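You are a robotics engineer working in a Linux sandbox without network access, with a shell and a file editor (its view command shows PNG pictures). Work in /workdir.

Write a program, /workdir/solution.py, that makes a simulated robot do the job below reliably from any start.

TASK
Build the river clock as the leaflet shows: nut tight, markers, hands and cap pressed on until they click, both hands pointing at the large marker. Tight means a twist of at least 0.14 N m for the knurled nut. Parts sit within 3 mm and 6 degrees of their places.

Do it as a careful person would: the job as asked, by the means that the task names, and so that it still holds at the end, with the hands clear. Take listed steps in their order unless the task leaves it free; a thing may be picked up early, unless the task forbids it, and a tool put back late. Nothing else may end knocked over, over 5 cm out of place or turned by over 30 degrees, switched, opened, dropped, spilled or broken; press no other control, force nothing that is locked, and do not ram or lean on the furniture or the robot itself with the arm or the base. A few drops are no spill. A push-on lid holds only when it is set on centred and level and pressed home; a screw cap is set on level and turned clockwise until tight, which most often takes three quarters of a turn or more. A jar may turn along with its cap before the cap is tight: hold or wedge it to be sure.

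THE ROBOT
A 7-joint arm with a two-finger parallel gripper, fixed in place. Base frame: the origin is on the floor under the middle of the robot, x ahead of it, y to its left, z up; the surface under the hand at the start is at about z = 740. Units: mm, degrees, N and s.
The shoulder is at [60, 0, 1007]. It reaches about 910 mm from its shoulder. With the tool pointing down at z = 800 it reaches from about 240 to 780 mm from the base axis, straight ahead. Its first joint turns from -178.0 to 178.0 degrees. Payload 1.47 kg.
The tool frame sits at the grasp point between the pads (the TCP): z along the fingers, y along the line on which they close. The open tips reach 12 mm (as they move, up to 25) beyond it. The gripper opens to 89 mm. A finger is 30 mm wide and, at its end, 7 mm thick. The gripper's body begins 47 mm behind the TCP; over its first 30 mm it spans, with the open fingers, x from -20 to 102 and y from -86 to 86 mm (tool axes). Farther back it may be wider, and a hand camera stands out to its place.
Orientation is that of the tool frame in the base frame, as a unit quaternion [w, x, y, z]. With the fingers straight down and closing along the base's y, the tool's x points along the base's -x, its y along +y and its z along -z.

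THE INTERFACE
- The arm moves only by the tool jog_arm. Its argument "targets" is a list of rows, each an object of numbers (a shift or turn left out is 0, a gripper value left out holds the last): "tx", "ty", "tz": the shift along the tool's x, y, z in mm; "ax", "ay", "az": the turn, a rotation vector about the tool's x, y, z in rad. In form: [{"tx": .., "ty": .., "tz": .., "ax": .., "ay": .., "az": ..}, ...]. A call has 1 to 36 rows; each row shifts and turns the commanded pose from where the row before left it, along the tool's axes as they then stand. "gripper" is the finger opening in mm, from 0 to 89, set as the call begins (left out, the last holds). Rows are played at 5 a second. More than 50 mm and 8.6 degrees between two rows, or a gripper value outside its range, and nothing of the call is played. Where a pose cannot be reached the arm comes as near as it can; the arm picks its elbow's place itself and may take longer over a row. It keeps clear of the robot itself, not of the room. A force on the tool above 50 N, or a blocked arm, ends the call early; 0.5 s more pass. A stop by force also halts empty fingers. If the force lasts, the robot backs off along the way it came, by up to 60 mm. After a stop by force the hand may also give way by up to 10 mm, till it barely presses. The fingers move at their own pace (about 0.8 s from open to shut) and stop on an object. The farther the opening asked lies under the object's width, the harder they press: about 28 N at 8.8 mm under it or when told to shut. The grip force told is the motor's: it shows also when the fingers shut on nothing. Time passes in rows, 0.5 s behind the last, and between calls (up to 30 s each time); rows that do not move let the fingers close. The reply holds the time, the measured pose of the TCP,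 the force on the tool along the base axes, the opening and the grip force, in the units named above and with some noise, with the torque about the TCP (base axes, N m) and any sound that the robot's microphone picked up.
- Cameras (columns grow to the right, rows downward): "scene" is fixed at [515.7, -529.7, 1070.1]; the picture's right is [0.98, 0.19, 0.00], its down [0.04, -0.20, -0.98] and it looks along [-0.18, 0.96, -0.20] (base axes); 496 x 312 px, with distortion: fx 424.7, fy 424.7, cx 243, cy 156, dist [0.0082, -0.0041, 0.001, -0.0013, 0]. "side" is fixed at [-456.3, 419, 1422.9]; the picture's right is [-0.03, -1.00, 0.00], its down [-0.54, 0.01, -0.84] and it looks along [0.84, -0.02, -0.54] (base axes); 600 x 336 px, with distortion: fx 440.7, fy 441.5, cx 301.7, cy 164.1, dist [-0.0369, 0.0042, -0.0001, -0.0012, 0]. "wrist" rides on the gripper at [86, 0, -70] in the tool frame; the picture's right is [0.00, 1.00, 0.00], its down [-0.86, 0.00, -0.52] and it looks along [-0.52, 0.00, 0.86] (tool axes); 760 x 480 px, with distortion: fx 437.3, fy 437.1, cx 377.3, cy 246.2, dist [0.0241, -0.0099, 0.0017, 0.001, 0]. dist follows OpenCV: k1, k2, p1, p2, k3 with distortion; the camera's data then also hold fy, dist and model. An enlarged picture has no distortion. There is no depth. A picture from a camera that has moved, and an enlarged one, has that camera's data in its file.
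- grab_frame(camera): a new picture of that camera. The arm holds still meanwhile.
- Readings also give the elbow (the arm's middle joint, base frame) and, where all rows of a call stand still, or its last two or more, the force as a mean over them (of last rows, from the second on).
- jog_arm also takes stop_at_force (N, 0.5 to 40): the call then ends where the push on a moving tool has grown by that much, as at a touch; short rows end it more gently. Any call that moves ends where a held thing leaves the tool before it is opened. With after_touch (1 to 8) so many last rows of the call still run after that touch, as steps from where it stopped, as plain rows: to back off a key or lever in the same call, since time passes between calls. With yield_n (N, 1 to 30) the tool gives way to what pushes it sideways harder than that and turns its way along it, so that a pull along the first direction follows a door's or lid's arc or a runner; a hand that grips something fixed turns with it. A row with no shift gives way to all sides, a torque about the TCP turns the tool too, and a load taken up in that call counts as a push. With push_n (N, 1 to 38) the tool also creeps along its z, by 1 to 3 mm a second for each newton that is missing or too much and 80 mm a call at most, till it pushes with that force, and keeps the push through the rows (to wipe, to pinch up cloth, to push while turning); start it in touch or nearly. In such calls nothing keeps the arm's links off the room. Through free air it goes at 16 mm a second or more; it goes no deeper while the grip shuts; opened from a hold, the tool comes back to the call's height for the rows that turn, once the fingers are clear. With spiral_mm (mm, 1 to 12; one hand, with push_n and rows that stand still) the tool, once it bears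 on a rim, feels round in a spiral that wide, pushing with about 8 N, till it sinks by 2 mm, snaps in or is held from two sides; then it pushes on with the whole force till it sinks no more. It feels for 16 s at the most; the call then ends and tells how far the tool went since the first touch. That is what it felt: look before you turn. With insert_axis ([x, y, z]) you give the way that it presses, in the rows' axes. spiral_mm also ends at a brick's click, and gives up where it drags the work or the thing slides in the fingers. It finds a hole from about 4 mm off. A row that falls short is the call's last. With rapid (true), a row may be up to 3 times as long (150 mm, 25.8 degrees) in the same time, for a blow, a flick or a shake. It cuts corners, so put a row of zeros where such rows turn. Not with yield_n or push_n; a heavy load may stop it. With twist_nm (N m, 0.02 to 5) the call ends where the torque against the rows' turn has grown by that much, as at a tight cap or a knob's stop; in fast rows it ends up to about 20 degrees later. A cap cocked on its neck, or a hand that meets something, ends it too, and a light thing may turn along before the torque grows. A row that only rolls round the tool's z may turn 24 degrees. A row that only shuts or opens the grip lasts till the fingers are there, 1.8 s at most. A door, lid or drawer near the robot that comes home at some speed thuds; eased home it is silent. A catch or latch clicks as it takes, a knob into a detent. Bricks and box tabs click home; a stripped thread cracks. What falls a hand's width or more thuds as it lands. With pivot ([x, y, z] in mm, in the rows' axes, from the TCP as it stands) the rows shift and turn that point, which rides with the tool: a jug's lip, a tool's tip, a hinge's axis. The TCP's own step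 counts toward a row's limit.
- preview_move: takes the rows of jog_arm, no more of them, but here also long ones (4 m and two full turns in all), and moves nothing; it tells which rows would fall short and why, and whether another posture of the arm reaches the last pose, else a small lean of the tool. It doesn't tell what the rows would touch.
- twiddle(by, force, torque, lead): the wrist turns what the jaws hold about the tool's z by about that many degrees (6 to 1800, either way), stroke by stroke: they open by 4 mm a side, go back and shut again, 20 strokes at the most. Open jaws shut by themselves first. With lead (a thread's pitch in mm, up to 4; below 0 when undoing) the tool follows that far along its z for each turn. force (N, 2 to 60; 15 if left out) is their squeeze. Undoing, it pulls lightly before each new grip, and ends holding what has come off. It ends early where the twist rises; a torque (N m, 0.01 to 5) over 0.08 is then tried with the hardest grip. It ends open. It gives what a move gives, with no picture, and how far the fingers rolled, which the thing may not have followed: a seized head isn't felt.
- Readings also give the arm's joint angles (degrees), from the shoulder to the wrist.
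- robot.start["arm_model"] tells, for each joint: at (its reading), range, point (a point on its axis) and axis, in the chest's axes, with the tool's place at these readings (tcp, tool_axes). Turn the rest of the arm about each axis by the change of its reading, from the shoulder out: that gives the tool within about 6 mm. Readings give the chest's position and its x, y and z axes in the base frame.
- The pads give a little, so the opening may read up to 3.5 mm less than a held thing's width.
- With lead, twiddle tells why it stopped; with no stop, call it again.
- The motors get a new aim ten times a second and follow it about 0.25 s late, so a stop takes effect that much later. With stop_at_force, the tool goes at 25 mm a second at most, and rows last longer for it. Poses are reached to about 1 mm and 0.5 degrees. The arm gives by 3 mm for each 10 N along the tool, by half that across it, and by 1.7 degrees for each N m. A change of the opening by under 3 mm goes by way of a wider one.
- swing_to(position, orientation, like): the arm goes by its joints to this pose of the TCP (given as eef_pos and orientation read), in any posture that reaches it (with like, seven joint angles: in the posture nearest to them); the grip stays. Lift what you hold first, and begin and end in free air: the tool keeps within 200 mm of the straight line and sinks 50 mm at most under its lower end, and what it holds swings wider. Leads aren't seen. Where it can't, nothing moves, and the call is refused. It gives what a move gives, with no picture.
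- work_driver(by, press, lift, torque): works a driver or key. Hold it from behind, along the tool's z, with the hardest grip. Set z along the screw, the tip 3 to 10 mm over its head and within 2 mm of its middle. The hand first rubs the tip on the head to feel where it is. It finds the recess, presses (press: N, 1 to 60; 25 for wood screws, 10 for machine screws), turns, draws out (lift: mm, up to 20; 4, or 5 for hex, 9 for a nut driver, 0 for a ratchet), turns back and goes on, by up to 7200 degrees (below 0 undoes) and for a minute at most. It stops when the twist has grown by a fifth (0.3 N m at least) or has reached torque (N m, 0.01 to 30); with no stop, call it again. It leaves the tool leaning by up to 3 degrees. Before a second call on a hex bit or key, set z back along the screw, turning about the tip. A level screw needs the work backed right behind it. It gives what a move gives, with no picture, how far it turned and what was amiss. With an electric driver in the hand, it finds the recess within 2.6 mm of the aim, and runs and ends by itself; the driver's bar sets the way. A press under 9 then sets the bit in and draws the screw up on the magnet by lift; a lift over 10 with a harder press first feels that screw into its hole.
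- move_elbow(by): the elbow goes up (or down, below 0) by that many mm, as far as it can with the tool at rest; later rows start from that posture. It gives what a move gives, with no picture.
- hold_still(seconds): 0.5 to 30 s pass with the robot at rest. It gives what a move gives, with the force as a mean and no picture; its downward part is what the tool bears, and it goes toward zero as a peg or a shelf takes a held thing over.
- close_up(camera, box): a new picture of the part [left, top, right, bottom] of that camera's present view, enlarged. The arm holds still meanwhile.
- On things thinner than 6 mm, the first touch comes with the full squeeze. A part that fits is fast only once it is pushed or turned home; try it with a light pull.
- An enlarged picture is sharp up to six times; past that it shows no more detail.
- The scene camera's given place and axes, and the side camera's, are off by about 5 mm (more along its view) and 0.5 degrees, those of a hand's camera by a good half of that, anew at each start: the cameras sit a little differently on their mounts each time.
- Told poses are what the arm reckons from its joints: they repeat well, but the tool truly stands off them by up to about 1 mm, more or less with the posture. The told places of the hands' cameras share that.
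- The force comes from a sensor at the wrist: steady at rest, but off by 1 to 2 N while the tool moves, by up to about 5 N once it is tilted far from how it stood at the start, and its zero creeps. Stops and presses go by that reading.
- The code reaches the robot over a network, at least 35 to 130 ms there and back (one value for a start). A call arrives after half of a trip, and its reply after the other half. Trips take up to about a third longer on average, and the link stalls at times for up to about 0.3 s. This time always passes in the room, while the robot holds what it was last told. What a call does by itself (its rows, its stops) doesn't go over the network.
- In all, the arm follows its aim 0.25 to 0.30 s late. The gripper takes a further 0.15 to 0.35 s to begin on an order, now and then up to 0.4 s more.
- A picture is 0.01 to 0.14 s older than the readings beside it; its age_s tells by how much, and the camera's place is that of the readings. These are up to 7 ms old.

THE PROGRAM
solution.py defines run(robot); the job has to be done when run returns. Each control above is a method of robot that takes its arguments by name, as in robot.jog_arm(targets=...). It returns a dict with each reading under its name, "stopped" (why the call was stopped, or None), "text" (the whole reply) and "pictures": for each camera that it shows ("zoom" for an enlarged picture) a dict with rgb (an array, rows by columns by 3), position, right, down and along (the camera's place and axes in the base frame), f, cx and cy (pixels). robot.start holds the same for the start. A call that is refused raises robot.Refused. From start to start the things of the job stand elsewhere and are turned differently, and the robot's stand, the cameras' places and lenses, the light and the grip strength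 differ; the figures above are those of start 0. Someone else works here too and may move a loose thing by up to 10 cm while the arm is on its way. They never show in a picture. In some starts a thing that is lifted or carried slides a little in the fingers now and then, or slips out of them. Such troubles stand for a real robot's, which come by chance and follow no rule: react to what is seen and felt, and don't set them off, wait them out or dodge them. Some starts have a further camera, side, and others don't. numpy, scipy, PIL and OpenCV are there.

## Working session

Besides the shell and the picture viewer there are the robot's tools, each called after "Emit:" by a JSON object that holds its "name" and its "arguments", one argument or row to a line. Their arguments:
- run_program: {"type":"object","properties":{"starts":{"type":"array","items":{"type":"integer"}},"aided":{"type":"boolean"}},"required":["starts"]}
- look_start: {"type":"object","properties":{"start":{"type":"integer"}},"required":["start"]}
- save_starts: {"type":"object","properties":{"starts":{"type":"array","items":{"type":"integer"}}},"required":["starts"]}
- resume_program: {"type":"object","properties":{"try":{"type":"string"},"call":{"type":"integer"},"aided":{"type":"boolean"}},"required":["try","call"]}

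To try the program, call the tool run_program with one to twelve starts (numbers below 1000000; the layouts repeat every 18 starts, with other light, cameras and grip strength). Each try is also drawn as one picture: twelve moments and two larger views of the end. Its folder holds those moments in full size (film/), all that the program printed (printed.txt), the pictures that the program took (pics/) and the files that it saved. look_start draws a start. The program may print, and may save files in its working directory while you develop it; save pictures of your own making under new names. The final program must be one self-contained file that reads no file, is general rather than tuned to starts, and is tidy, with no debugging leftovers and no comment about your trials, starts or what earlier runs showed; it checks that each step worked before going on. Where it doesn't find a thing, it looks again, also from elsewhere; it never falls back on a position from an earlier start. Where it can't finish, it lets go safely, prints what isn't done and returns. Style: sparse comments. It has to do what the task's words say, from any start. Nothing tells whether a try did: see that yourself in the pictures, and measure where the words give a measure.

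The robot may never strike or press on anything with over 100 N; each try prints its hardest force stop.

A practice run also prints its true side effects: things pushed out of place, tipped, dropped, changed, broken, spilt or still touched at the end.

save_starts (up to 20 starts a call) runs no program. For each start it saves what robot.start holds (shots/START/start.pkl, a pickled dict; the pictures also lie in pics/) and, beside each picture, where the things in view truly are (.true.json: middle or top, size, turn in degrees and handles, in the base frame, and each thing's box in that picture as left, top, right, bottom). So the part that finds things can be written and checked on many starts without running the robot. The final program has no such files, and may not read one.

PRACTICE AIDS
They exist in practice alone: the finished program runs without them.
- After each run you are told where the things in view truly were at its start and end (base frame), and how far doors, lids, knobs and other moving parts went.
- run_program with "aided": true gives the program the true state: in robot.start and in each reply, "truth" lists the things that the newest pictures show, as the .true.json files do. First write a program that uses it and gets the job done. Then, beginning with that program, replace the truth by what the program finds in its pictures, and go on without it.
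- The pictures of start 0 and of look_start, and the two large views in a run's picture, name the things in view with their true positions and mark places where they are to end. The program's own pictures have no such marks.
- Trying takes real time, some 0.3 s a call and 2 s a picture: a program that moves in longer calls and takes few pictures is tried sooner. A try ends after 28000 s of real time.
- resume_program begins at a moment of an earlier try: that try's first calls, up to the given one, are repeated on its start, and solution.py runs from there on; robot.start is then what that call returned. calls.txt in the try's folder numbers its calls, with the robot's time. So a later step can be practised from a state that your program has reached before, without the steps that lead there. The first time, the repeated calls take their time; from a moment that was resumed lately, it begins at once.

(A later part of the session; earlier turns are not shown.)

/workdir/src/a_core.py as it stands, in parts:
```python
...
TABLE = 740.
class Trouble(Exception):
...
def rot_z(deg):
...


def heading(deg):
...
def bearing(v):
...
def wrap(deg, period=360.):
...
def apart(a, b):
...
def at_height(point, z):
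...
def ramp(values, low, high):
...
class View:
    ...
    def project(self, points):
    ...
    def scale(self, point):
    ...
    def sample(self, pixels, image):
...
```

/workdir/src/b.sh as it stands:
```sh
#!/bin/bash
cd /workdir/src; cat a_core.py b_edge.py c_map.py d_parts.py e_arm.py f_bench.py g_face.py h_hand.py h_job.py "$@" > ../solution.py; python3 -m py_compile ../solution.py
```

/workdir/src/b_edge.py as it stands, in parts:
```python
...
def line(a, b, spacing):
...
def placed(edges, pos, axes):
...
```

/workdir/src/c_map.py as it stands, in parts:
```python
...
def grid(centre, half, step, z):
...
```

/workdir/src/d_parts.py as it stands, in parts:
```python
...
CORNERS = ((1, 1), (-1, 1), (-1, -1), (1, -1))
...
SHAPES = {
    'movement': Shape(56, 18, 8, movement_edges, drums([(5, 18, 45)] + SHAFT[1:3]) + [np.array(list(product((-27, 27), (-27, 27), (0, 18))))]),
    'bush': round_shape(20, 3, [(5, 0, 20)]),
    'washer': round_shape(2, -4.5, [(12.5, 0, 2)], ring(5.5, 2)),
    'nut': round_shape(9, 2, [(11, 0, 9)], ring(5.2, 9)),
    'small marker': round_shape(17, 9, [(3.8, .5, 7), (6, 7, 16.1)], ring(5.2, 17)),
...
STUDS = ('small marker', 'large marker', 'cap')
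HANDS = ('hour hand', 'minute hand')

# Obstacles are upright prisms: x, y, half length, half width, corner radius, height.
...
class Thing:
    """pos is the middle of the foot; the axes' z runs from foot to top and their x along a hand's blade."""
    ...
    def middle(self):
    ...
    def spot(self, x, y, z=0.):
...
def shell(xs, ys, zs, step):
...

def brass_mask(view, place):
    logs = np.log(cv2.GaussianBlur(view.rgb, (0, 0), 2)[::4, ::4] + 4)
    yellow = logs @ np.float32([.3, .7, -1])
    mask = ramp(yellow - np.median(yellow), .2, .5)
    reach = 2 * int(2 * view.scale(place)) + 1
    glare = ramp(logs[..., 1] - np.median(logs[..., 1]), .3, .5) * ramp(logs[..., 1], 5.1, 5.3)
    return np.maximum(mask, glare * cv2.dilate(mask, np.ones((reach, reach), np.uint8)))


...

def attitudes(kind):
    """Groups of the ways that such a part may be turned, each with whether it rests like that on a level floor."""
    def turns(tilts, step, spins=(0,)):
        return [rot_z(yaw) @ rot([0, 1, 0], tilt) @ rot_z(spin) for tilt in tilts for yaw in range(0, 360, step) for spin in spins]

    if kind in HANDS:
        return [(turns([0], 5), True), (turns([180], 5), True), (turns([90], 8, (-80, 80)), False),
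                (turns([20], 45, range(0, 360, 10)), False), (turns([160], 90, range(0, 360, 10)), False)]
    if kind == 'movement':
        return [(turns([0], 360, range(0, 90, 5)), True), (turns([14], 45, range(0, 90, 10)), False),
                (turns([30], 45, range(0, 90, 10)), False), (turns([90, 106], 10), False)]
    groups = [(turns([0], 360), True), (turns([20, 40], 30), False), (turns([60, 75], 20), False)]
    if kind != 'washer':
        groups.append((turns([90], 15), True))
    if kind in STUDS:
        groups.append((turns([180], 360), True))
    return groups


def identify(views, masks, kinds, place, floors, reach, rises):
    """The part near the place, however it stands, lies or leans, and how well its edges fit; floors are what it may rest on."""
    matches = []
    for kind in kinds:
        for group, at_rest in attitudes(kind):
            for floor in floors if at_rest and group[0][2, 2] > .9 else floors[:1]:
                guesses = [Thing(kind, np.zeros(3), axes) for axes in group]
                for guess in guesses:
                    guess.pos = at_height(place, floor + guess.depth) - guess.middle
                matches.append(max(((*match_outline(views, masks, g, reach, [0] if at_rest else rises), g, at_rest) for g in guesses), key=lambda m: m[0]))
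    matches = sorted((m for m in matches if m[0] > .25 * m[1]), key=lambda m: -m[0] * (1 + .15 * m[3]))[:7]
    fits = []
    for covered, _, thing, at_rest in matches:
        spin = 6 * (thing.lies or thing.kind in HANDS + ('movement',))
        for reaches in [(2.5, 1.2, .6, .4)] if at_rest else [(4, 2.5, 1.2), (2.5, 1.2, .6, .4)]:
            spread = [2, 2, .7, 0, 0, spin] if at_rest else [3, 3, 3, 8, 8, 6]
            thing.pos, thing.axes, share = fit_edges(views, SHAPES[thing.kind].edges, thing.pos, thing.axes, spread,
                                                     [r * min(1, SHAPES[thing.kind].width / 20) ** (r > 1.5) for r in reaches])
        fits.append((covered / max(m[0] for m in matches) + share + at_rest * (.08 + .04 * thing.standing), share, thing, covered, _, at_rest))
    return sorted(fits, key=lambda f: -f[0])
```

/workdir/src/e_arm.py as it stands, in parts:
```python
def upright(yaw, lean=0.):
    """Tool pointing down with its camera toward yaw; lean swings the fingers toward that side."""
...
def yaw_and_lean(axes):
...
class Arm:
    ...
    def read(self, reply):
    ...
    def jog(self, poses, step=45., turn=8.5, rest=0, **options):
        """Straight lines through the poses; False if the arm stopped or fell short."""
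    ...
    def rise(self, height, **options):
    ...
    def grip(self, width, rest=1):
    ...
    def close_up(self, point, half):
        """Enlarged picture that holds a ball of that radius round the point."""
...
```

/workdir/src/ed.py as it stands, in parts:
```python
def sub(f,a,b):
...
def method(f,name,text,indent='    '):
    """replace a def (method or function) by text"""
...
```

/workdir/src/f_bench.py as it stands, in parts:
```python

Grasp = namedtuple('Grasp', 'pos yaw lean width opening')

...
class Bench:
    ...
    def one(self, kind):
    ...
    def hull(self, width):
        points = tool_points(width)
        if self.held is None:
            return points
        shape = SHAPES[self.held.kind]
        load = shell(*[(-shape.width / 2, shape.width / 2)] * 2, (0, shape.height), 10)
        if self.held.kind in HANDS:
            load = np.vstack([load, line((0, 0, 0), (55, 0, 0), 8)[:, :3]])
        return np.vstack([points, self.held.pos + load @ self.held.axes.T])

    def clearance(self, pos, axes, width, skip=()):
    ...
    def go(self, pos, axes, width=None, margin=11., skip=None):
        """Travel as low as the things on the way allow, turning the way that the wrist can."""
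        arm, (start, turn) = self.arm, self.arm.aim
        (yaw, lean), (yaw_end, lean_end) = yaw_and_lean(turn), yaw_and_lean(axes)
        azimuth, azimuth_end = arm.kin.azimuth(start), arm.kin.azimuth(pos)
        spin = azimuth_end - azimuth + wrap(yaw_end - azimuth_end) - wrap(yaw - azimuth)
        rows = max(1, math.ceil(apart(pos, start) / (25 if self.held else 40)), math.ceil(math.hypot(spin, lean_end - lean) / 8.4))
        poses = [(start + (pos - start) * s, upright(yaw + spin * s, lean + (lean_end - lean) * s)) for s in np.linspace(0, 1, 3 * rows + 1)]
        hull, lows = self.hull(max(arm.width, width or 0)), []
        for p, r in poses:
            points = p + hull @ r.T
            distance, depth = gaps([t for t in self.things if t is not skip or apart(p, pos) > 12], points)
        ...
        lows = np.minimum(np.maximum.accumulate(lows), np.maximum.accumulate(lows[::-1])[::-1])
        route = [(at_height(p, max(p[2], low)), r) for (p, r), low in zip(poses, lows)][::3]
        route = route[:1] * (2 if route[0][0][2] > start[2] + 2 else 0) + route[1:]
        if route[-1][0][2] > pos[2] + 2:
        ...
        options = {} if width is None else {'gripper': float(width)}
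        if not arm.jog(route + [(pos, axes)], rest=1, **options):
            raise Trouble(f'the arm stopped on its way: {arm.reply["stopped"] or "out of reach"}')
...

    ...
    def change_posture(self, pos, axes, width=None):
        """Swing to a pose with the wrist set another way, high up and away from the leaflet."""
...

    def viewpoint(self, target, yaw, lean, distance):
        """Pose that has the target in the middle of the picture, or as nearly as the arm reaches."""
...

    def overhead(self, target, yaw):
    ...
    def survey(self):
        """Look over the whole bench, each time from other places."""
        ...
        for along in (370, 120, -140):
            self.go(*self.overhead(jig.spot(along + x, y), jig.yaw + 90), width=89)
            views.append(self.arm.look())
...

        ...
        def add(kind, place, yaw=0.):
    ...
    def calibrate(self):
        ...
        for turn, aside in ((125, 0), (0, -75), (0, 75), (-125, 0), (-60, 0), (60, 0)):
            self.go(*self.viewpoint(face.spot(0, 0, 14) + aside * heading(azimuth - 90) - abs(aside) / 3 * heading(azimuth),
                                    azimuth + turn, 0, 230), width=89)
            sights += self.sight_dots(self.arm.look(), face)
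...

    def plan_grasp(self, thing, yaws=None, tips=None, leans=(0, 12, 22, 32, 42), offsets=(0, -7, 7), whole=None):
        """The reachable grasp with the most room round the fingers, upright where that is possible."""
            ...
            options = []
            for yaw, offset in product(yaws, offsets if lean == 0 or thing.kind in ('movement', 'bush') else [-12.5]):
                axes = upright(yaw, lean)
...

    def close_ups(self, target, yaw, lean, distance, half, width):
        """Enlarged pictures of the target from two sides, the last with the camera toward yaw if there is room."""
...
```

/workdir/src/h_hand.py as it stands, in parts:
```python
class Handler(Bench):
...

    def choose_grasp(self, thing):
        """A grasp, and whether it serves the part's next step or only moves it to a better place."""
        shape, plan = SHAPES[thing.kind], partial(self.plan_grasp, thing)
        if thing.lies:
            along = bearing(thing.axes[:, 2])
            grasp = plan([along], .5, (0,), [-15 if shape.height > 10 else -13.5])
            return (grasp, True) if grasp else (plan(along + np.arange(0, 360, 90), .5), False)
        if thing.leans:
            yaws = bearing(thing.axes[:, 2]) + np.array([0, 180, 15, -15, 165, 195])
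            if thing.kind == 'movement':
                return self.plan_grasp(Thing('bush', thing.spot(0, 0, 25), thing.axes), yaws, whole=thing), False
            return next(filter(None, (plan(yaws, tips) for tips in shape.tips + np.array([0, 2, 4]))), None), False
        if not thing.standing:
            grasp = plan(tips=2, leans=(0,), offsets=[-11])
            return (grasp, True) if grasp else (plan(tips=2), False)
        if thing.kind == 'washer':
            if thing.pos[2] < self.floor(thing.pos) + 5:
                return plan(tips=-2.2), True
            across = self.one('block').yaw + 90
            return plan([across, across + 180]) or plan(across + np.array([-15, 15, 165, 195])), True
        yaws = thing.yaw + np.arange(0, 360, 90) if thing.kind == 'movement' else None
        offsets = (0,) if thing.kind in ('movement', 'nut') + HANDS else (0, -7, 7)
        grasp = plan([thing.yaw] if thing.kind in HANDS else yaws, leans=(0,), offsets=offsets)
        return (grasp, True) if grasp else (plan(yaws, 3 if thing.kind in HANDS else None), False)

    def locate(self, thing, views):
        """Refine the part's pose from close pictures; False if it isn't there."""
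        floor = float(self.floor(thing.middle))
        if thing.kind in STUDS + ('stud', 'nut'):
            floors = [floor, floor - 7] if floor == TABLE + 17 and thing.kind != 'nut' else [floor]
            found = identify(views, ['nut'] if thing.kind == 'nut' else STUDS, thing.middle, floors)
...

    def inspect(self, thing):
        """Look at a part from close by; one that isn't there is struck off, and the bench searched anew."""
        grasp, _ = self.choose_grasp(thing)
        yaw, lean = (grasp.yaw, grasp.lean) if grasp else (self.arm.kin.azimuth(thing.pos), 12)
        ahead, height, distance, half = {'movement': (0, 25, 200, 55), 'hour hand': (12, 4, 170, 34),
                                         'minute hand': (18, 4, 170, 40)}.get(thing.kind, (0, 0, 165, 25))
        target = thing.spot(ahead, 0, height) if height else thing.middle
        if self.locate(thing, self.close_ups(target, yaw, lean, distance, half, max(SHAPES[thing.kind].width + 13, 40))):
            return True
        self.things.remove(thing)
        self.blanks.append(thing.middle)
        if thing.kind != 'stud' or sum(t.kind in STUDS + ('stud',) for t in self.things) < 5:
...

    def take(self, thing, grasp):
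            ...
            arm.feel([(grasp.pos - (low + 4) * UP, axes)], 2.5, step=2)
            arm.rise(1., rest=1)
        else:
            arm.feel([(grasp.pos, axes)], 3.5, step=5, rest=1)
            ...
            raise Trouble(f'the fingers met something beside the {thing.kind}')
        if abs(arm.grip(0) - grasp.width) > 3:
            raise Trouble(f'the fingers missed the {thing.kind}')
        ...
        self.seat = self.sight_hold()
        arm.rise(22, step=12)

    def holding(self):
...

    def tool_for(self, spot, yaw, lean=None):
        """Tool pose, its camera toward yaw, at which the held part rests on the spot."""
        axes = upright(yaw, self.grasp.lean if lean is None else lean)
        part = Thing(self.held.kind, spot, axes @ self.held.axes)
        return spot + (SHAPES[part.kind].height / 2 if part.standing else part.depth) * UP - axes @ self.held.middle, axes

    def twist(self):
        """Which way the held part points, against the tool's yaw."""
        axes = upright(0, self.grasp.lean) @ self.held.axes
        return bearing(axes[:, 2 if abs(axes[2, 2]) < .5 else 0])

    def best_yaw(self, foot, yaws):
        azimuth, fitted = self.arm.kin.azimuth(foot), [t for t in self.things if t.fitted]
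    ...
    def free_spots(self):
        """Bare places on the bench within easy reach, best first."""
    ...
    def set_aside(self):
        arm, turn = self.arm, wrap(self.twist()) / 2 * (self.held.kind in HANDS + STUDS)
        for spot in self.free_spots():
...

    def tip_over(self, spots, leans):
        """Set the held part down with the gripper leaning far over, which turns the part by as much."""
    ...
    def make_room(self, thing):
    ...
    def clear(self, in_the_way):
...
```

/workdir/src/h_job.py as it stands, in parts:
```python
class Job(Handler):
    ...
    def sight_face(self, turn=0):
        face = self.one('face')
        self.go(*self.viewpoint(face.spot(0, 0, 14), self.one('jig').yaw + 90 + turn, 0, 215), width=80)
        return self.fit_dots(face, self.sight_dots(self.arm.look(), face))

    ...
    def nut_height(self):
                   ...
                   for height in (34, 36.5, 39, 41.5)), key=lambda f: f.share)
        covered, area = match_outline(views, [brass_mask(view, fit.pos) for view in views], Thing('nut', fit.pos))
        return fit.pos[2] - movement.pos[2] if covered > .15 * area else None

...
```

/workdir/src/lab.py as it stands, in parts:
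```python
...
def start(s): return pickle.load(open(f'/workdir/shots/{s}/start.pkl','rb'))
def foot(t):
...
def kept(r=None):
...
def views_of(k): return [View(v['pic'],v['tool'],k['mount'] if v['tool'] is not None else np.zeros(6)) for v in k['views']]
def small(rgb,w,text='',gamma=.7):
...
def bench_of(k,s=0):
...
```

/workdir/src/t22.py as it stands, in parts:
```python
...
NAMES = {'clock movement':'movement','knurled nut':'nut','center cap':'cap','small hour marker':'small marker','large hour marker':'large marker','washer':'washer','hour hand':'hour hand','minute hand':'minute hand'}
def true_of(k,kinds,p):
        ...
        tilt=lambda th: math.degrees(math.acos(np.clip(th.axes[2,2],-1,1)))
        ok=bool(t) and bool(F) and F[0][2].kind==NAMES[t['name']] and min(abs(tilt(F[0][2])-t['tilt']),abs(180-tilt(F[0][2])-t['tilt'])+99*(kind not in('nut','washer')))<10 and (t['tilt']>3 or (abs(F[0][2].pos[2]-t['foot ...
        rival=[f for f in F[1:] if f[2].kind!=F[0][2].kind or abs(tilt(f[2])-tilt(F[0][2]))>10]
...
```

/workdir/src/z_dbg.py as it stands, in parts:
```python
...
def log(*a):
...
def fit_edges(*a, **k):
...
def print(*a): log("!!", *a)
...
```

```bash
cd /workdir/src; cat > x1.py <<'E'
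from ed import *
f='d_parts.py'
sub(f,"HANDS = ('hour hand', 'minute hand')\n","BRASS = STUDS + ('nut',)\nHANDS = ('hour hand', 'minute hand')\n")
s=open(f).read()
s=s[:s.index("def brass_mask(")]+'''# Parts are searched for in pictures at a quarter of their size: brass ones by their colour, the others by their edges.

def silhouette(view, lumps, corner, size):
    canvas = np.zeros(size, np.uint8)
    for lump in lumps:
        cv2.fillConvexPoly(canvas, cv2.convexHull(((view.project(lump) - corner) * 4).astype(np.int32)), 255, cv2.LINE_8, 4)
    return canvas / np.float32(255)


def brass_mask(view, place, others=()):
    """1 on brass, -1 off it, and little on the other lumps."""
    logs = np.log(cv2.GaussianBlur(view.rgb, (0, 0), 2)[::4, ::4] + 4)
    yellow = logs @ np.float32([.3, .7, -1])
    mask = ramp(yellow - np.median(yellow), .2, .5)
    reach = 2 * int(2 * view.scale(place)) + 1
    glare = ramp(logs[..., 1] - np.median(logs[..., 1]), .3, .5) * ramp(logs[..., 1], 5.1, 5.3)
    mask = 2 * np.maximum(mask, glare * cv2.dilate(mask, np.ones((reach, reach), np.uint8))) - 1
    return np.minimum(mask, 1 - .85 * silhouette(view, others, 0, mask.shape))


def edge_field(view, place, others=()):
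    """Cosine and sine of twice the edges' direction; 0 where there are none and on the other lumps."""
    down, right = np.gradient(cv2.GaussianBlur(view.tone, (0, 0), 1.2), axis=(0, 1))
    field = ((right + 1j * down) ** 2).sum(2)
    field /= np.abs(field) + .02 ** 2
    parts = [cv2.GaussianBlur(part.astype(np.float32), (0, 0), .8 * view.scale(place))[::4, ::4] for part in (field.real, field.imag)]
    return [part * (1 - silhouette(view, others, 0, part.shape)) for part in parts]


def shift_to_best(views, responses, guess, reach, rises):
    places = np.vstack([grid(guess.middle, reach, reach / 24, guess.middle[2] + rise) for rise in rises])
    score = sum(view.sample(view.project(places) / 4, response) for view, response in zip(views, responses)) / len(views)
    guess.pos = guess.pos + places[np.unravel_index(score.argmax(), score.shape)] - guess.middle
    return float(score.max())


def match_outline(views, masks, guess, reach, rises, least=.5):
    """Shift a part to where its outline covers most brass; gives that area in mm2, or 0 if it is too small a share."""
    lumps, responses, areas = guess.lumps, [], []
    for view, mask in zip(views, masks):
        anchor = view.project(guess.middle)
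        half = int(np.abs(view.project(np.vstack(lumps)) - anchor).max() / 4) + 2
        kernel = silhouette(view, lumps, anchor - 4 * half, (2 * half + 1,) * 2) * np.float32(16 / view.scale(guess.middle) ** 2)
        responses.append(cv2.filter2D(mask, -1, kernel, borderType=cv2.BORDER_CONSTANT))
        areas.append(kernel.sum())
    covered = shift_to_best(views, responses, guess, reach, rises)
    return covered * (covered > least * np.mean(areas))


def match_edges(views, fields, guess, reach, rises):
    """Shift a part to where its edges run along those of the pictures; gives how well they do."""
    responses = []
    for view, field in zip(views, fields):
        edges = placed(SHAPES[guess.kind].edges((view.pos - guess.pos) @ guess.axes), guess.pos, guess.axes)
        pixels = view.project(edges[:, :3])
        along = np.angle((view.project(edges[:, :3] + .2 * edges[:, 3:]) - pixels) @ [1, 1j])
        cells = np.rint((pixels - view.project(guess.middle)) / 4).astype(int)
        half = np.abs(cells).max()
        kernel = np.zeros((2 * half + 1,) * 2, np.complex64)
        np.add.at(kernel, tuple(cells.T[::-1] + half), -np.exp(2j * along) / len(cells))
        responses.append(sum(cv2.filter2D(f, -1, k.copy(), borderType=cv2.BORDER_CONSTANT) for f, k in zip(field, (kernel.real, kernel.imag))))
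    return shift_to_best(views, responses, guess, reach, rises)


'''+s[s.index("def attitudes("):s.index("def identify(")]+'''def resting(kind, axes, place, floor):
    thing = Thing(kind, np.zeros(3), axes)
    thing.pos = at_height(place, floor + thing.depth) - thing.middle
    return thing


def refine(views, thing, at_rest):
    """Fit the part to the edges in the pictures; gives the share of them that is found, or 0 if that is too small."""
    shape = SHAPES[thing.kind]
    wide = min(1, shape.width / 20) if thing.kind in BRASS else 1
    spread = [2, 2, .7, 0, 0, 6 * (thing.lies or thing.kind in HANDS + ('movement',))] if at_rest else [3, 3, 3, 8, 8, 6]
    for reaches in [(4 * wide, 2.5 * wide, 1.2)] * (not at_rest) + [(2.5 * wide, 1.2, .6, .4)]:
        thing.pos, thing.axes, share = fit_edges(views, shape.edges, thing.pos, thing.axes, spread, reaches)
    if thing.standing:
        thing.axes = rot_z(thing.yaw)
    return share * (share > (.48 if thing.kind == 'movement' else .56 if at_rest else .75))


def identify(views, kinds, place, floors, reach, rises, others):
    """The part near the place, or None. It stands on one of the floors, or lies or leans on the first or as far over it as it rises."""
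    brass = kinds[0] in BRASS
    images, matches = [(brass_mask if brass else edge_field)(view, place, others) for view in views], []
    match = partial(match_outline if brass else match_edges, views, images, reach=reach)
    for kind in kinds:
        for group, at_rest in attitudes(kind):
            for floor in floors if group[0][2, 2] == 1 else floors[:1]:
                guesses = [resting(kind, axes, place, floor) for axes in group]
                ranked = sorted(((match(g, rises=[0] if at_rest else rises), g, at_rest) for g in guesses), key=lambda m: -m[0])
                matches += [m for m in ranked[:1 if at_rest or brass else 2] if m[0] > 0]
    matches = sorted(matches, key=lambda m: -m[0] * (1 + .15 * m[2]))[:8]
    best, found = 0, None
    for score, thing, at_rest in matches:
        share = refine(views, thing, at_rest)
        merit = share + brass * score / max(m[0] for m in matches) + at_rest * (.07 + .05 * thing.standing)
        if share and merit > best:
            best, found = merit, thing
    return found
'''
open(f,'w').write(s)

f='h_hand.py'
method(f,'choose_grasp','''
    def choose_grasp(self, thing):
        """A grasp, and whether it serves the part's next step or only moves it to a better place."""
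        kind, plan, along = thing.kind, partial(self.plan_grasp, thing), bearing(thing.axes[:, 2])
        if kind == 'movement' and thing.lies:
            plan = partial(self.plan_grasp, Thing('bush', thing.spot(0, 0, 33), thing.axes))
        elif kind == 'movement' and thing.leans:
            plan = partial(self.plan_grasp, Thing('bush', thing.spot(0, 0, 25), thing.axes), whole=thing)
        if thing.lies and kind != 'washer':
            grasp = plan([along], .5, (0,), [{'movement': 0, 'nut': -13.5, 'cap': -13.5}.get(kind, -15)])
            turns = [0, 180] * (kind not in HANDS) + [90, 270] * (kind != 'movement')
            return (grasp, True) if grasp else (plan(along + np.array(turns), .5), False)
        if thing.leans or thing.lies:
            yaws = thing.yaw + np.array([0, 180]) if kind in HANDS else along + np.array([0, 180, 15, -15, 165, 195])
            lowest = 3 if kind == 'movement' else SHAPES[kind].tips
            return next(filter(None, (plan(yaws, lowest + more) for more in (0, 2, 4))), None), False
        if not thing.standing:
            grasp = plan([thing.yaw] if kind in HANDS else None, 2, (0,), [-11])
            return (grasp, True) if grasp else (plan(thing.yaw + np.arange(-45, 316, 15) if kind in HANDS else None, 2), False)
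        if kind == 'washer':
            if thing.pos[2] < self.floor(thing.pos) + 5:
                grasp = plan(tips=-.7, leans=(45,), corner=-15)
                return grasp and grasp._replace(width=24, squeeze=18), True
            across = self.one('block').yaw + 90
            return plan([across, across + 180]) or plan(across + np.array([-15, 15, 165, 195])) or plan(), True
        yaws = thing.yaw + np.arange(0, 360, 90) if kind == 'movement' else None
        offsets = (0,) if kind in ('movement', 'nut') + HANDS else (0, -7, 7)
        grasp = plan([thing.yaw] if kind in HANDS else yaws, leans=(0,), offsets=offsets)
        return (grasp, True) if grasp else (plan(yaws, 3 if kind in HANDS else None), False)
''')
method(f,'locate','''
    def by_shaft(self, thing):
        movement = self.one('movement')
        return bool(movement and movement.fitted and apart(thing.middle, movement.pos) < 25)

    def locate(self, thing, views):
        """Refine the part's kind and pose from close pictures; False if it isn't there."""
        floors, kinds = [float(self.floor(thing.middle))], STUDS if thing.kind in STUDS + ('stud',) else [thing.kind]
        if thing.kind == 'washer' and floors[0] == TABLE + 17:
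            floors.append(TABLE + 26)
        elif kinds == STUDS and floors[0] > TABLE + 16:
            floors.append(floors[0] - 7)
        reach = 24 if self.by_shaft(thing) or thing.kind in HANDS + ('movement',) else 12
        rises = np.arange(0, 37, 4) if self.by_shaft(thing) else np.arange(0, 13, 3)
        others = [lump for t in self.things if t.fitted and t.kind in SHAPES for lump in t.lumps[:3]]
        found = identify(views, kinds, thing.middle, floors, reach, rises, others)
        if found:
            thing.kind, thing.pos, thing.axes = found.kind, found.pos, found.axes
        return found is not None

    def look_closely(self, thing):
        grasp, _ = self.choose_grasp(thing)
        yaw, lean = (grasp.yaw, min(grasp.lean, 32)) if grasp else (self.arm.kin.azimuth(thing.pos), 12)
        ahead, height, distance, half = {'movement': (0, 25, 200, 58), 'hour hand': (12, 4, 170, 40),
                                         'minute hand': (18, 4, 170, 48)}.get(thing.kind, (0, 0, 165, 25))
        target = thing.spot(ahead, 0, height) if height else thing.middle
        half += 18 * self.by_shaft(thing)
        return self.locate(thing, self.close_ups(target, yaw, lean, distance, half, max(SHAPES[thing.kind].width + 13, 40)))
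''')
method(f,'inspect','''
    def inspect(self, thing):
        """Look at a part from close by; one that isn't there is struck off, and the bench searched anew."""
        if self.look_closely(thing):
            return True
        self.things.remove(thing)
        self.blanks.append(thing.middle)
        if thing.kind != 'stud' or sum(t.kind in STUDS + ('stud',) for t in self.things) < 5:
            self.survey()
        return False
''')
sub(f,'''            arm.rise(1., rest=1)
''','''            if not grasp.squeeze:
                arm.rise(1., rest=1)
''')
sub(f,"if abs(arm.grip(0) - grasp.width) > 3:","if abs(arm.grip(grasp.squeeze) - grasp.width) > 3:")
sub(f,"        arm.rise(22, step=12)\n","        arm.rise(14, step=10)\n")
method(f,'tool_for','''
    def tool_for(self, spot, yaw, lean=None):
        """Tool pose, its camera toward yaw, at which the held part rests on the spot."""
        axes = upright(yaw, self.grasp.lean if lean is None else lean)
        return resting(self.held.kind, axes @ self.held.axes, spot, spot[2]).middle - axes @ self.held.middle, axes
''')
method(f,'twist','''
    def twist(self):
        """Which way the held part points, against the tool's yaw."""
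        part = Thing(self.held.kind, np.zeros(3), upright(0, self.grasp.lean) @ self.held.axes)
        return bearing(part.axes[:, 2]) if part.lies else part.yaw * (part.kind in HANDS)
''')
sub(f,"wrap(self.twist()) / 2 * (self.held.kind in HANDS + STUDS)","self.twist() / 2")
method(f,'fetch','''
    def stand_up(self, thing):
        """Turn the held part toward upright; one that must turn far is set on the face, where the gripper can hang over the edge."""
        tilt, face = math.degrees(math.acos(np.clip(thing.axes[2, 2], -1, 1))), self.one('face')
        if 'marker' in thing.kind and thing.lies or thing.kind in HANDS and not thing.lies:
            self.tip_over([face.spot(47 * a, -47 * b, 14) for a, b in CORNERS], min(tilt, 86) - np.array([0, 5]))
        else:
            self.tip_over(self.free_spots()[:12], [min(tilt, 63)])

    def likeliest(self, kind):
        """The loose thing to try first for such a part; any that lies on the clock comes before the others."""
        things = [t for t in self.things if not t.fitted and (t.kind == kind or t.kind == 'stud' and kind in STUDS)]
        return min(things, key=lambda t: (self.floor(t.middle) < TABLE + 40, t.kind != kind, apart(t.pos, self.arm.pos)), default=None)

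    def search_by_shaft(self, kind):
        """Look where a survey can't tell a dropped part from those that are fitted."""
        if not self.one('face').fitted:
            return False
        thing = Thing(kind, self.one('movement').spot(0, 0, 32), rot_z(self.one('jig').yaw + 90))
        if not self.look_closely(thing):
            return False
        self.things = [t for t in self.things if t.fitted or t.kind != thing.kind or t.kind in STUDS] + [thing]
        return True

    def fetch(self, kind):
        """Find such a part and take it, first moving it or standing it up if it can't be fitted as it is."""
        first_survey, searched = self.surveys, False
        for _ in range(20):
            if self.surveys > first_survey + 4:
                break
            if not searched and (self.likeliest(kind) is None or self.surveys > first_survey + 1):
                searched = True
                self.search_by_shaft(kind)
            thing = self.likeliest(kind)
            if thing is None:
                self.things, self.blanks = [t for t in self.things if t.fitted or t.kind not in STUDS], []
                self.survey()
                continue
            if not self.inspect(thing) or thing.kind != kind:
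                continue
            grasp, direct = self.choose_grasp(thing)
            if grasp is None:
                self.make_room(thing)
                continue
            self.take(thing, grasp)
            if not direct:
                self.set_aside()
            elif not thing.standing:
                self.stand_up(thing)
            else:
                return
        raise Trouble(f'no {kind} could be found and taken')
''')
sub(f,"""        if not self.one('face').fitted:
            return False
        thing = Thing(kind, self.one('movement').spot(0, 0, 32), rot_z(self.one('jig').yaw + 90))
        if not self.look_closely(thing):
            return False
        self.things = [t for t in self.things if t.fitted or t.kind != thing.kind or t.kind in STUDS] + [thing]
        return True
""","""        if self.one('face').fitted:
            thing = Thing(kind, self.one('movement').spot(0, 0, 32), rot_z(self.one('jig').yaw + 90))
            if self.look_closely(thing):
                self.things = [t for t in self.things if t.kind != thing.kind or t.kind in STUDS] + [thing]
""")

f='f_bench.py'
sub(f,"Grasp = namedtuple('Grasp', 'pos yaw lean width opening')","Grasp = namedtuple('Grasp', 'pos yaw lean width opening squeeze', defaults=[0])")
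sub(f,'''        load = shell(*[(-shape.width / 2, shape.width / 2)] * 2, (0, shape.height), 10)
        if self.held.kind in HANDS:
            load = np.vstack([load, line((0, 0, 0), (55, 0, 0), 8)[:, :3]])
''','''        load = np.vstack([shell(*[(-shape.width / 2, shape.width / 2)] * 2, (0, shape.height), 10), *(lump[::3] for lump in shape.lumps)])
        if self.held.kind in HANDS:
            load = np.vstack([load, line((0, 0, 0), (55, 0, 0), 8)[:, :3]])
''')
sub(f,"(25 if self.held else 40)","(20 if self.held else 40)")
sub(f,"route = [(at_height(p, max(p[2], low)), r) for (p, r), low in zip(poses, lows)][::3]",
      "route = [(at_height(p, max(min(start[2], pos[2]) if self.held else p[2], low)), r) for (p, r), low in zip(poses, lows)][::3]")
sub(f,"if not arm.jog(route + [(pos, axes)], rest=1, **options):","if not arm.jog(route + [(pos, axes)], step=25 if self.held else 45, rest=1, **options):")
sub(f,"    def viewpoint(self,",'''    def go_to_look(self, pos, axes, width):
        """Near its shoulder the arm may drift into a mirrored posture, in which its readings are off; that is undone."""
        self.go(pos, axes, width)
        if abs(self.arm.joints[2]) > 70:
            self.change_posture(pos, axes)

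    def viewpoint(self,''')
sub(f,"self.go(*self.overhead(jig.spot(along + x, y), jig.yaw + 90), width=89)","self.go_to_look(*self.overhead(jig.spot(along + x, y), jig.yaw + 90), 89)")
sub(f,'''            self.go(*self.viewpoint(face.spot(0, 0, 14) + aside * heading(azimuth - 90) - abs(aside) / 3 * heading(azimuth),
                                    azimuth + turn, 0, 230), width=89)''','''            target = face.spot(0, 0, 14) + aside * heading(azimuth - 90) - abs(aside) / 3 * heading(azimuth)
            self.go_to_look(*self.viewpoint(target, azimuth + turn, 0, 230), 89)''')
sub(f,"offsets=(0, -7, 7), whole=None):","offsets=(0, -7, 7), corner=-12.5, whole=None):")
sub(f,"else [-12.5]):","else [corner]):")
method(f,'close_ups','''
    def has_in_view(self, pos, axes, target):
        place, turn = self.arm.lens_place
        right, down, along = ((target - pos) @ axes - place) @ turn
        return abs(right) < .5 * along and -.3 * along < down < .1 * along

    def close_ups(self, target, yaw, lean, distance, half, width):
        """Enlarged pictures of the target from two sides, the last with the camera toward yaw if there is room."""
        current, azimuth = yaw_and_lean(self.arm.aim[1])[0], self.arm.kin.azimuth(target)
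        side = math.copysign(1, wrap(current - azimuth) - wrap(yaw - azimuth))
        poses = []
        for turn in np.array([0, 70, -70, 40, -40, 100, -100]) * side:
            leans = [0, lean / 2, lean] if poses else [lean]
            options = ((tilt, self.viewpoint(target, yaw + turn, tilt, distance + more)) for tilt in leans for more in (0, 40, 90))
            if len(poses) < 2 and abs(wrap(yaw - azimuth) + turn) < 155:
                poses += islice((pose for tilt, pose in options
                                 if self.clearance(*pose, width) > 8 and (tilt == lean or self.has_in_view(*pose, target))), 1)
        if not poses:
            raise Trouble('there is no room for a close look')
        views = []
        for pose in poses[::-1]:
            self.go_to_look(*pose, width)
            views.append(self.arm.close_up(target, half))
        return views
''')
f='h_job.py'
sub(f,"self.go(*self.viewpoint(face.spot(0, 0, 14), self.one('jig').yaw + 90 + turn, 0, 215), width=80)","self.go_to_look(*self.viewpoint(face.spot(0, 0, 14), self.one('jig').yaw + 90 + turn, 0, 215), 80)")
sub(f,'''        covered, area = match_outline(views, [brass_mask(view, fit.pos) for view in views], Thing('nut', fit.pos))
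        return fit.pos[2] - movement.pos[2] if covered > .15 * area else None''','''        covered = match_outline(views, [brass_mask(view, fit.pos) for view in views], Thing('nut', fit.pos), 4, [0], .15)
        return fit.pos[2] - movement.pos[2] if covered else None''')
E
python3 x1.py && ./b.sh && cat > t24.py <<'E'
from t22 import *
import builtins
tilt=lambda th: math.degrees(math.acos(np.clip(th.axes[2,2],-1,1)))
_refine=refine; LOG=[]
def refine(views,thing,at_rest):
    r=_refine(views,thing,at_rest); LOG.append((thing,r,at_rest)); return r
identify.__globals__['refine']=refine
seen=set()
for run in sys.argv[2:]:
    for i,k in enumerate(kept(run)):
        if not k['name'].startswith('locate'): continue
        kind=k['name'][7:]; kinds=STUDS if kind in STUDS+('stud',) else (kind,)
        if not any(w in kinds[0] for w in sys.argv[1].split(',')): continue
        V=views_of(k); b=bench_of(k); g=Thing(kind,*k['guess']); p=g.middle; t=true_of(k,kinds,p)
        key=(run,kinds,tuple((p[:2]/5).round()))
        if key in seen: continue
        seen.add(key); g.pos+=[1.5,-1,0]; LOG.clear(); t0=time.time()
        r=b.locate(g,V); e=[x for x in LOG if x[0].pos is g.pos]
        ok=r and bool(t) and g.kind==NAMES[t['name']] and min(abs(tilt(g)-t['tilt']),abs(180-tilt(g)-t['tilt'])+99*(kind not in('nut','washer')))<10 and (t['tilt']>3 or (abs(g.pos[2]-t['foot_top_z'][0])<3.8 and apart(g.pos,foot(t))<3))
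        print('ok ' if ok else 'BAD' if t else 'FP ' if r else 'non',run[2:].replace('_start','/'),i,t and (t['name'][:7],t['tilt'],t['foot_top_z'][0]),'|',r and '%s t%.0f z%.1f sh%.2f %s'%(g.kind[:7],tilt(g),g.pos[2],e[0][1],'R'*e[0][2]),'%.0fs'%(time.time()-t0),flush=True)
E
R="033_start15 033_start9 034_start110 034_start115 034_start116 034_start119 034_start121 034_start124 034_start148 034_start21"; S="035_start1 035_start11 035_start124 035_start148 035_start17 035_start5"
(OMP_NUM_THREADS=1 python3 t24.py marker,nut,washer,movement $R > o1.txt 2>&1 &); OMP_NUM_THREADS=1 timeout 500 python3 t24.py marker,nut,washer,movement $S > o2.txt 2>&1; sleep 20; cat o1.txt o2.txt | cut -c1-3 | sort | uniq -c; cat o1.txt o2.txt | grep -v '^ok.*, 0, .*R\|^non' | cut -c1-110; cat o1.txt o2.txt | grep '^ok' | grep -v 'movem' | grep -o 'sh0...' | sort | head -8 | xargs
```

```text
      8 BAD
      2 FP 
     28 non
    186 ok 
ok  3/15 26 ('small h', 90, 739.0) | small m t90 z745.2 sh0.79 R 2s
ok  3/9 16 ('large h', 180, 740.0) | large m t180 z756.6 sh0.86 R 2s
ok  3/9 32 ('large h', 71, 734.0) | large m t69 z744.6 sh0.83  1s
ok  4/110 18 ('small h', 180, 740.0) | small m t180 z756.4 sh0.89 R 2s
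ok  4/110 20 ('small h', 90, 739.0) | small m t90 z747.4 sh0.66 R 2s
ok  4/115 7 ('washer', 0, 766.0) | washer t0 z766.3 sh0.84  1s
ok  4/116 20 ('small h', 0, 740.0) | small m t0 z740.1 sh0.83  1s
ok  4/116 23 ('small h', 90, 738.0) | small m t90 z746.9 sh0.85 R 1s
ok  4/121 9 ('washer', 0, 766.0) | washer t0 z765.7 sh0.95  1s
ok  4/148 5 ('clock m', 15, 740.0) | movemen t15 z745.4 sh0.62  3s
ok  4/148 7 ('clock m', 15, 740.0) | movemen t15 z745.2 sh0.65  3s
FP  5/1 5 None | small m t90 z756.8 sh0.66 R 2s
FP  5/11 5 None | small m t79 z766.5 sh0.77  2s
ok  5/124 10 ('washer', 0, 766.0) | washer t0 z766.1 sh0.95  2s
BAD 5/124 25 ('knurled', 0, 784.0) | False 1s
BAD 5/124 29 ('knurled', 0, 784.0) | False 1s
ok  5/124 49 ('small h', 90, 783.0) | small m t87 z792.8 sh0.79  2s
ok  5/124 51 ('small h', 90, 739.0) | small m t90 z748.6 sh0.69 R 1s
ok  5/124 57 ('small h', 0, 740.0) | small m t0 z742.6 sh0.81  2s
ok  5/124 60 ('small h', 90, 739.0) | small m t90 z748.7 sh0.81 R 2s
ok  5/124 72 ('large h', 180, 740.0) | large m t180 z759.0 sh0.83 R 2s
ok  5/124 74 ('large h', 90, 737.0) | large m t88 z750.2 sh0.77  2s
BAD 5/124 91 ('minute ', 0, 740.0) | minute  t0 z745.4 sh0.79 R 12s
BAD 5/124 94 ('minute ', 0, 740.0) | minute  t0 z744.9 sh0.77 R 10s
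BAD 5/124 97 ('minute ', 0, 740.0) | minute  t0 z745.0 sh0.79 R 10s
ok  5/124 103 ('center ', 84, 782.0) | cap t90 z792.4 sh0.85 R 2s
ok  5/148 7 ('clock m', 11, 752.0) | movemen t11 z755.0 sh0.72  5s
ok  5/148 52 ('small h', 0, 740.0) | small m t0 z740.5 sh0.82  2s
BAD 5/148 133 ('minute ', 0, 784.0) | False 8s
ok  5/17 5 ('clock m', 9, 752.0) | movemen t9 z755.4 sh0.68  3s
ok  5/17 31 ('small h', 180, 740.0) | small m t180 z756.5 sh0.83 R 1s
ok  5/17 33 ('small h', 90, 739.0) | small m t90 z746.4 sh0.77 R 1s
ok  5/17 43 ('small h', 90, 738.0) | small m t90 z745.4 sh0.73 R 1s
ok  5/17 53 ('small h', 90, 737.0) | small m t90 z746.3 sh0.68 R 1s
ok  5/17 62 ('large h', 180, 740.0) | large m t180 z756.2 sh0.91 R 1s
ok  5/17 64 ('large h', 71, 734.0) | large m t69 z745.2 sh0.84  1s
ok  5/5 5 ('clock m', 11, 752.0) | movemen t11 z757.4 sh0.65  4s
ok  5/5 7 ('clock m', 11, 752.0) | movemen t11 z758.8 sh0.66  4s
ok  5/5 39 ('large h', 0, 740.0) | large m t0 z740.7 sh0.87  2s
BAD 5/5 53 ('small h', 40, 776.0) | cap t0 z783.4 sh0.84 R 2s
ok  5/5 54 ('small h', 90, 738.0) | small m t90 z745.9 sh0.76 R 2s
BAD 5/5 71 ('large h', 41, 778.0) | large m t0 z776.8 sh0.73 R 2s
ok  5/5 73 ('large h', 41, 778.0) | large m t39 z784.1 sh0.95  2s
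sh0.64 sh0.64 sh0.64 sh0.65 sh0.66 sh0.66 sh0.66 sh0.66
```

```bash
cd /workdir; wc -l src/*.py; ls; ls runs | tail -20
```

```text
    95 src/a_core.py
    96 src/b_edge.py
   163 src/c_map.py
   311 src/d_parts.py
   203 src/e_arm.py
    10 src/ed.py
   320 src/f_bench.py
    90 src/g_face.py
   302 src/h_hand.py
   358 src/h_job.py
    39 src/lab.py
    13 src/q.py
     9 src/q2.py
    11 src/show.py
    12 src/t1.py
    30 src/t10.py
     7 src/t11.py
    10 src/t12.py
    16 src/t13.py
     9 src/t14.py
    18 src/t15.py
    13 src/t16.py
    17 src/t17.py
    16 src/t18.py
    19 src/t19.py
    15 src/t2.py
    12 src/t20.py
    15 src/t21.py
    29 src/t22.py
    58 src/t23.py
    20 src/t24.py
     8 src/t3.py
    15 src/t4.py
     6 src/t5.py
    14 src/t6.py
    17 src/t7.py
    15 src/t8.py
    27 src/t9.py
   320 src/x1.py
    42 src/x2.py
    93 src/z_dbg.py
    30 src/z_drop.py
    16 src/z_exp.py
     2 src/z_face.py
    29 src/z_nut.py
  2970 total
__pycache__
all_scene0.png
all_scene1.png
all_side0.png
all_side1.png
all_wrist0.png
all_wrist1.png
bak1
dev
m1.png
m2.png
m3.png
mont.py
pics
runs
shots
solution.py
src
start0
034_start115
034_start116
034_start119
034_start121
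034_start124
034_start148
034_start21
035_start1
035_start11
035_start124
035_start148
035_start17
035_start5
036_start124
037_start124
038_start124
039_start124
040_start200
040_start201
041_start124
```

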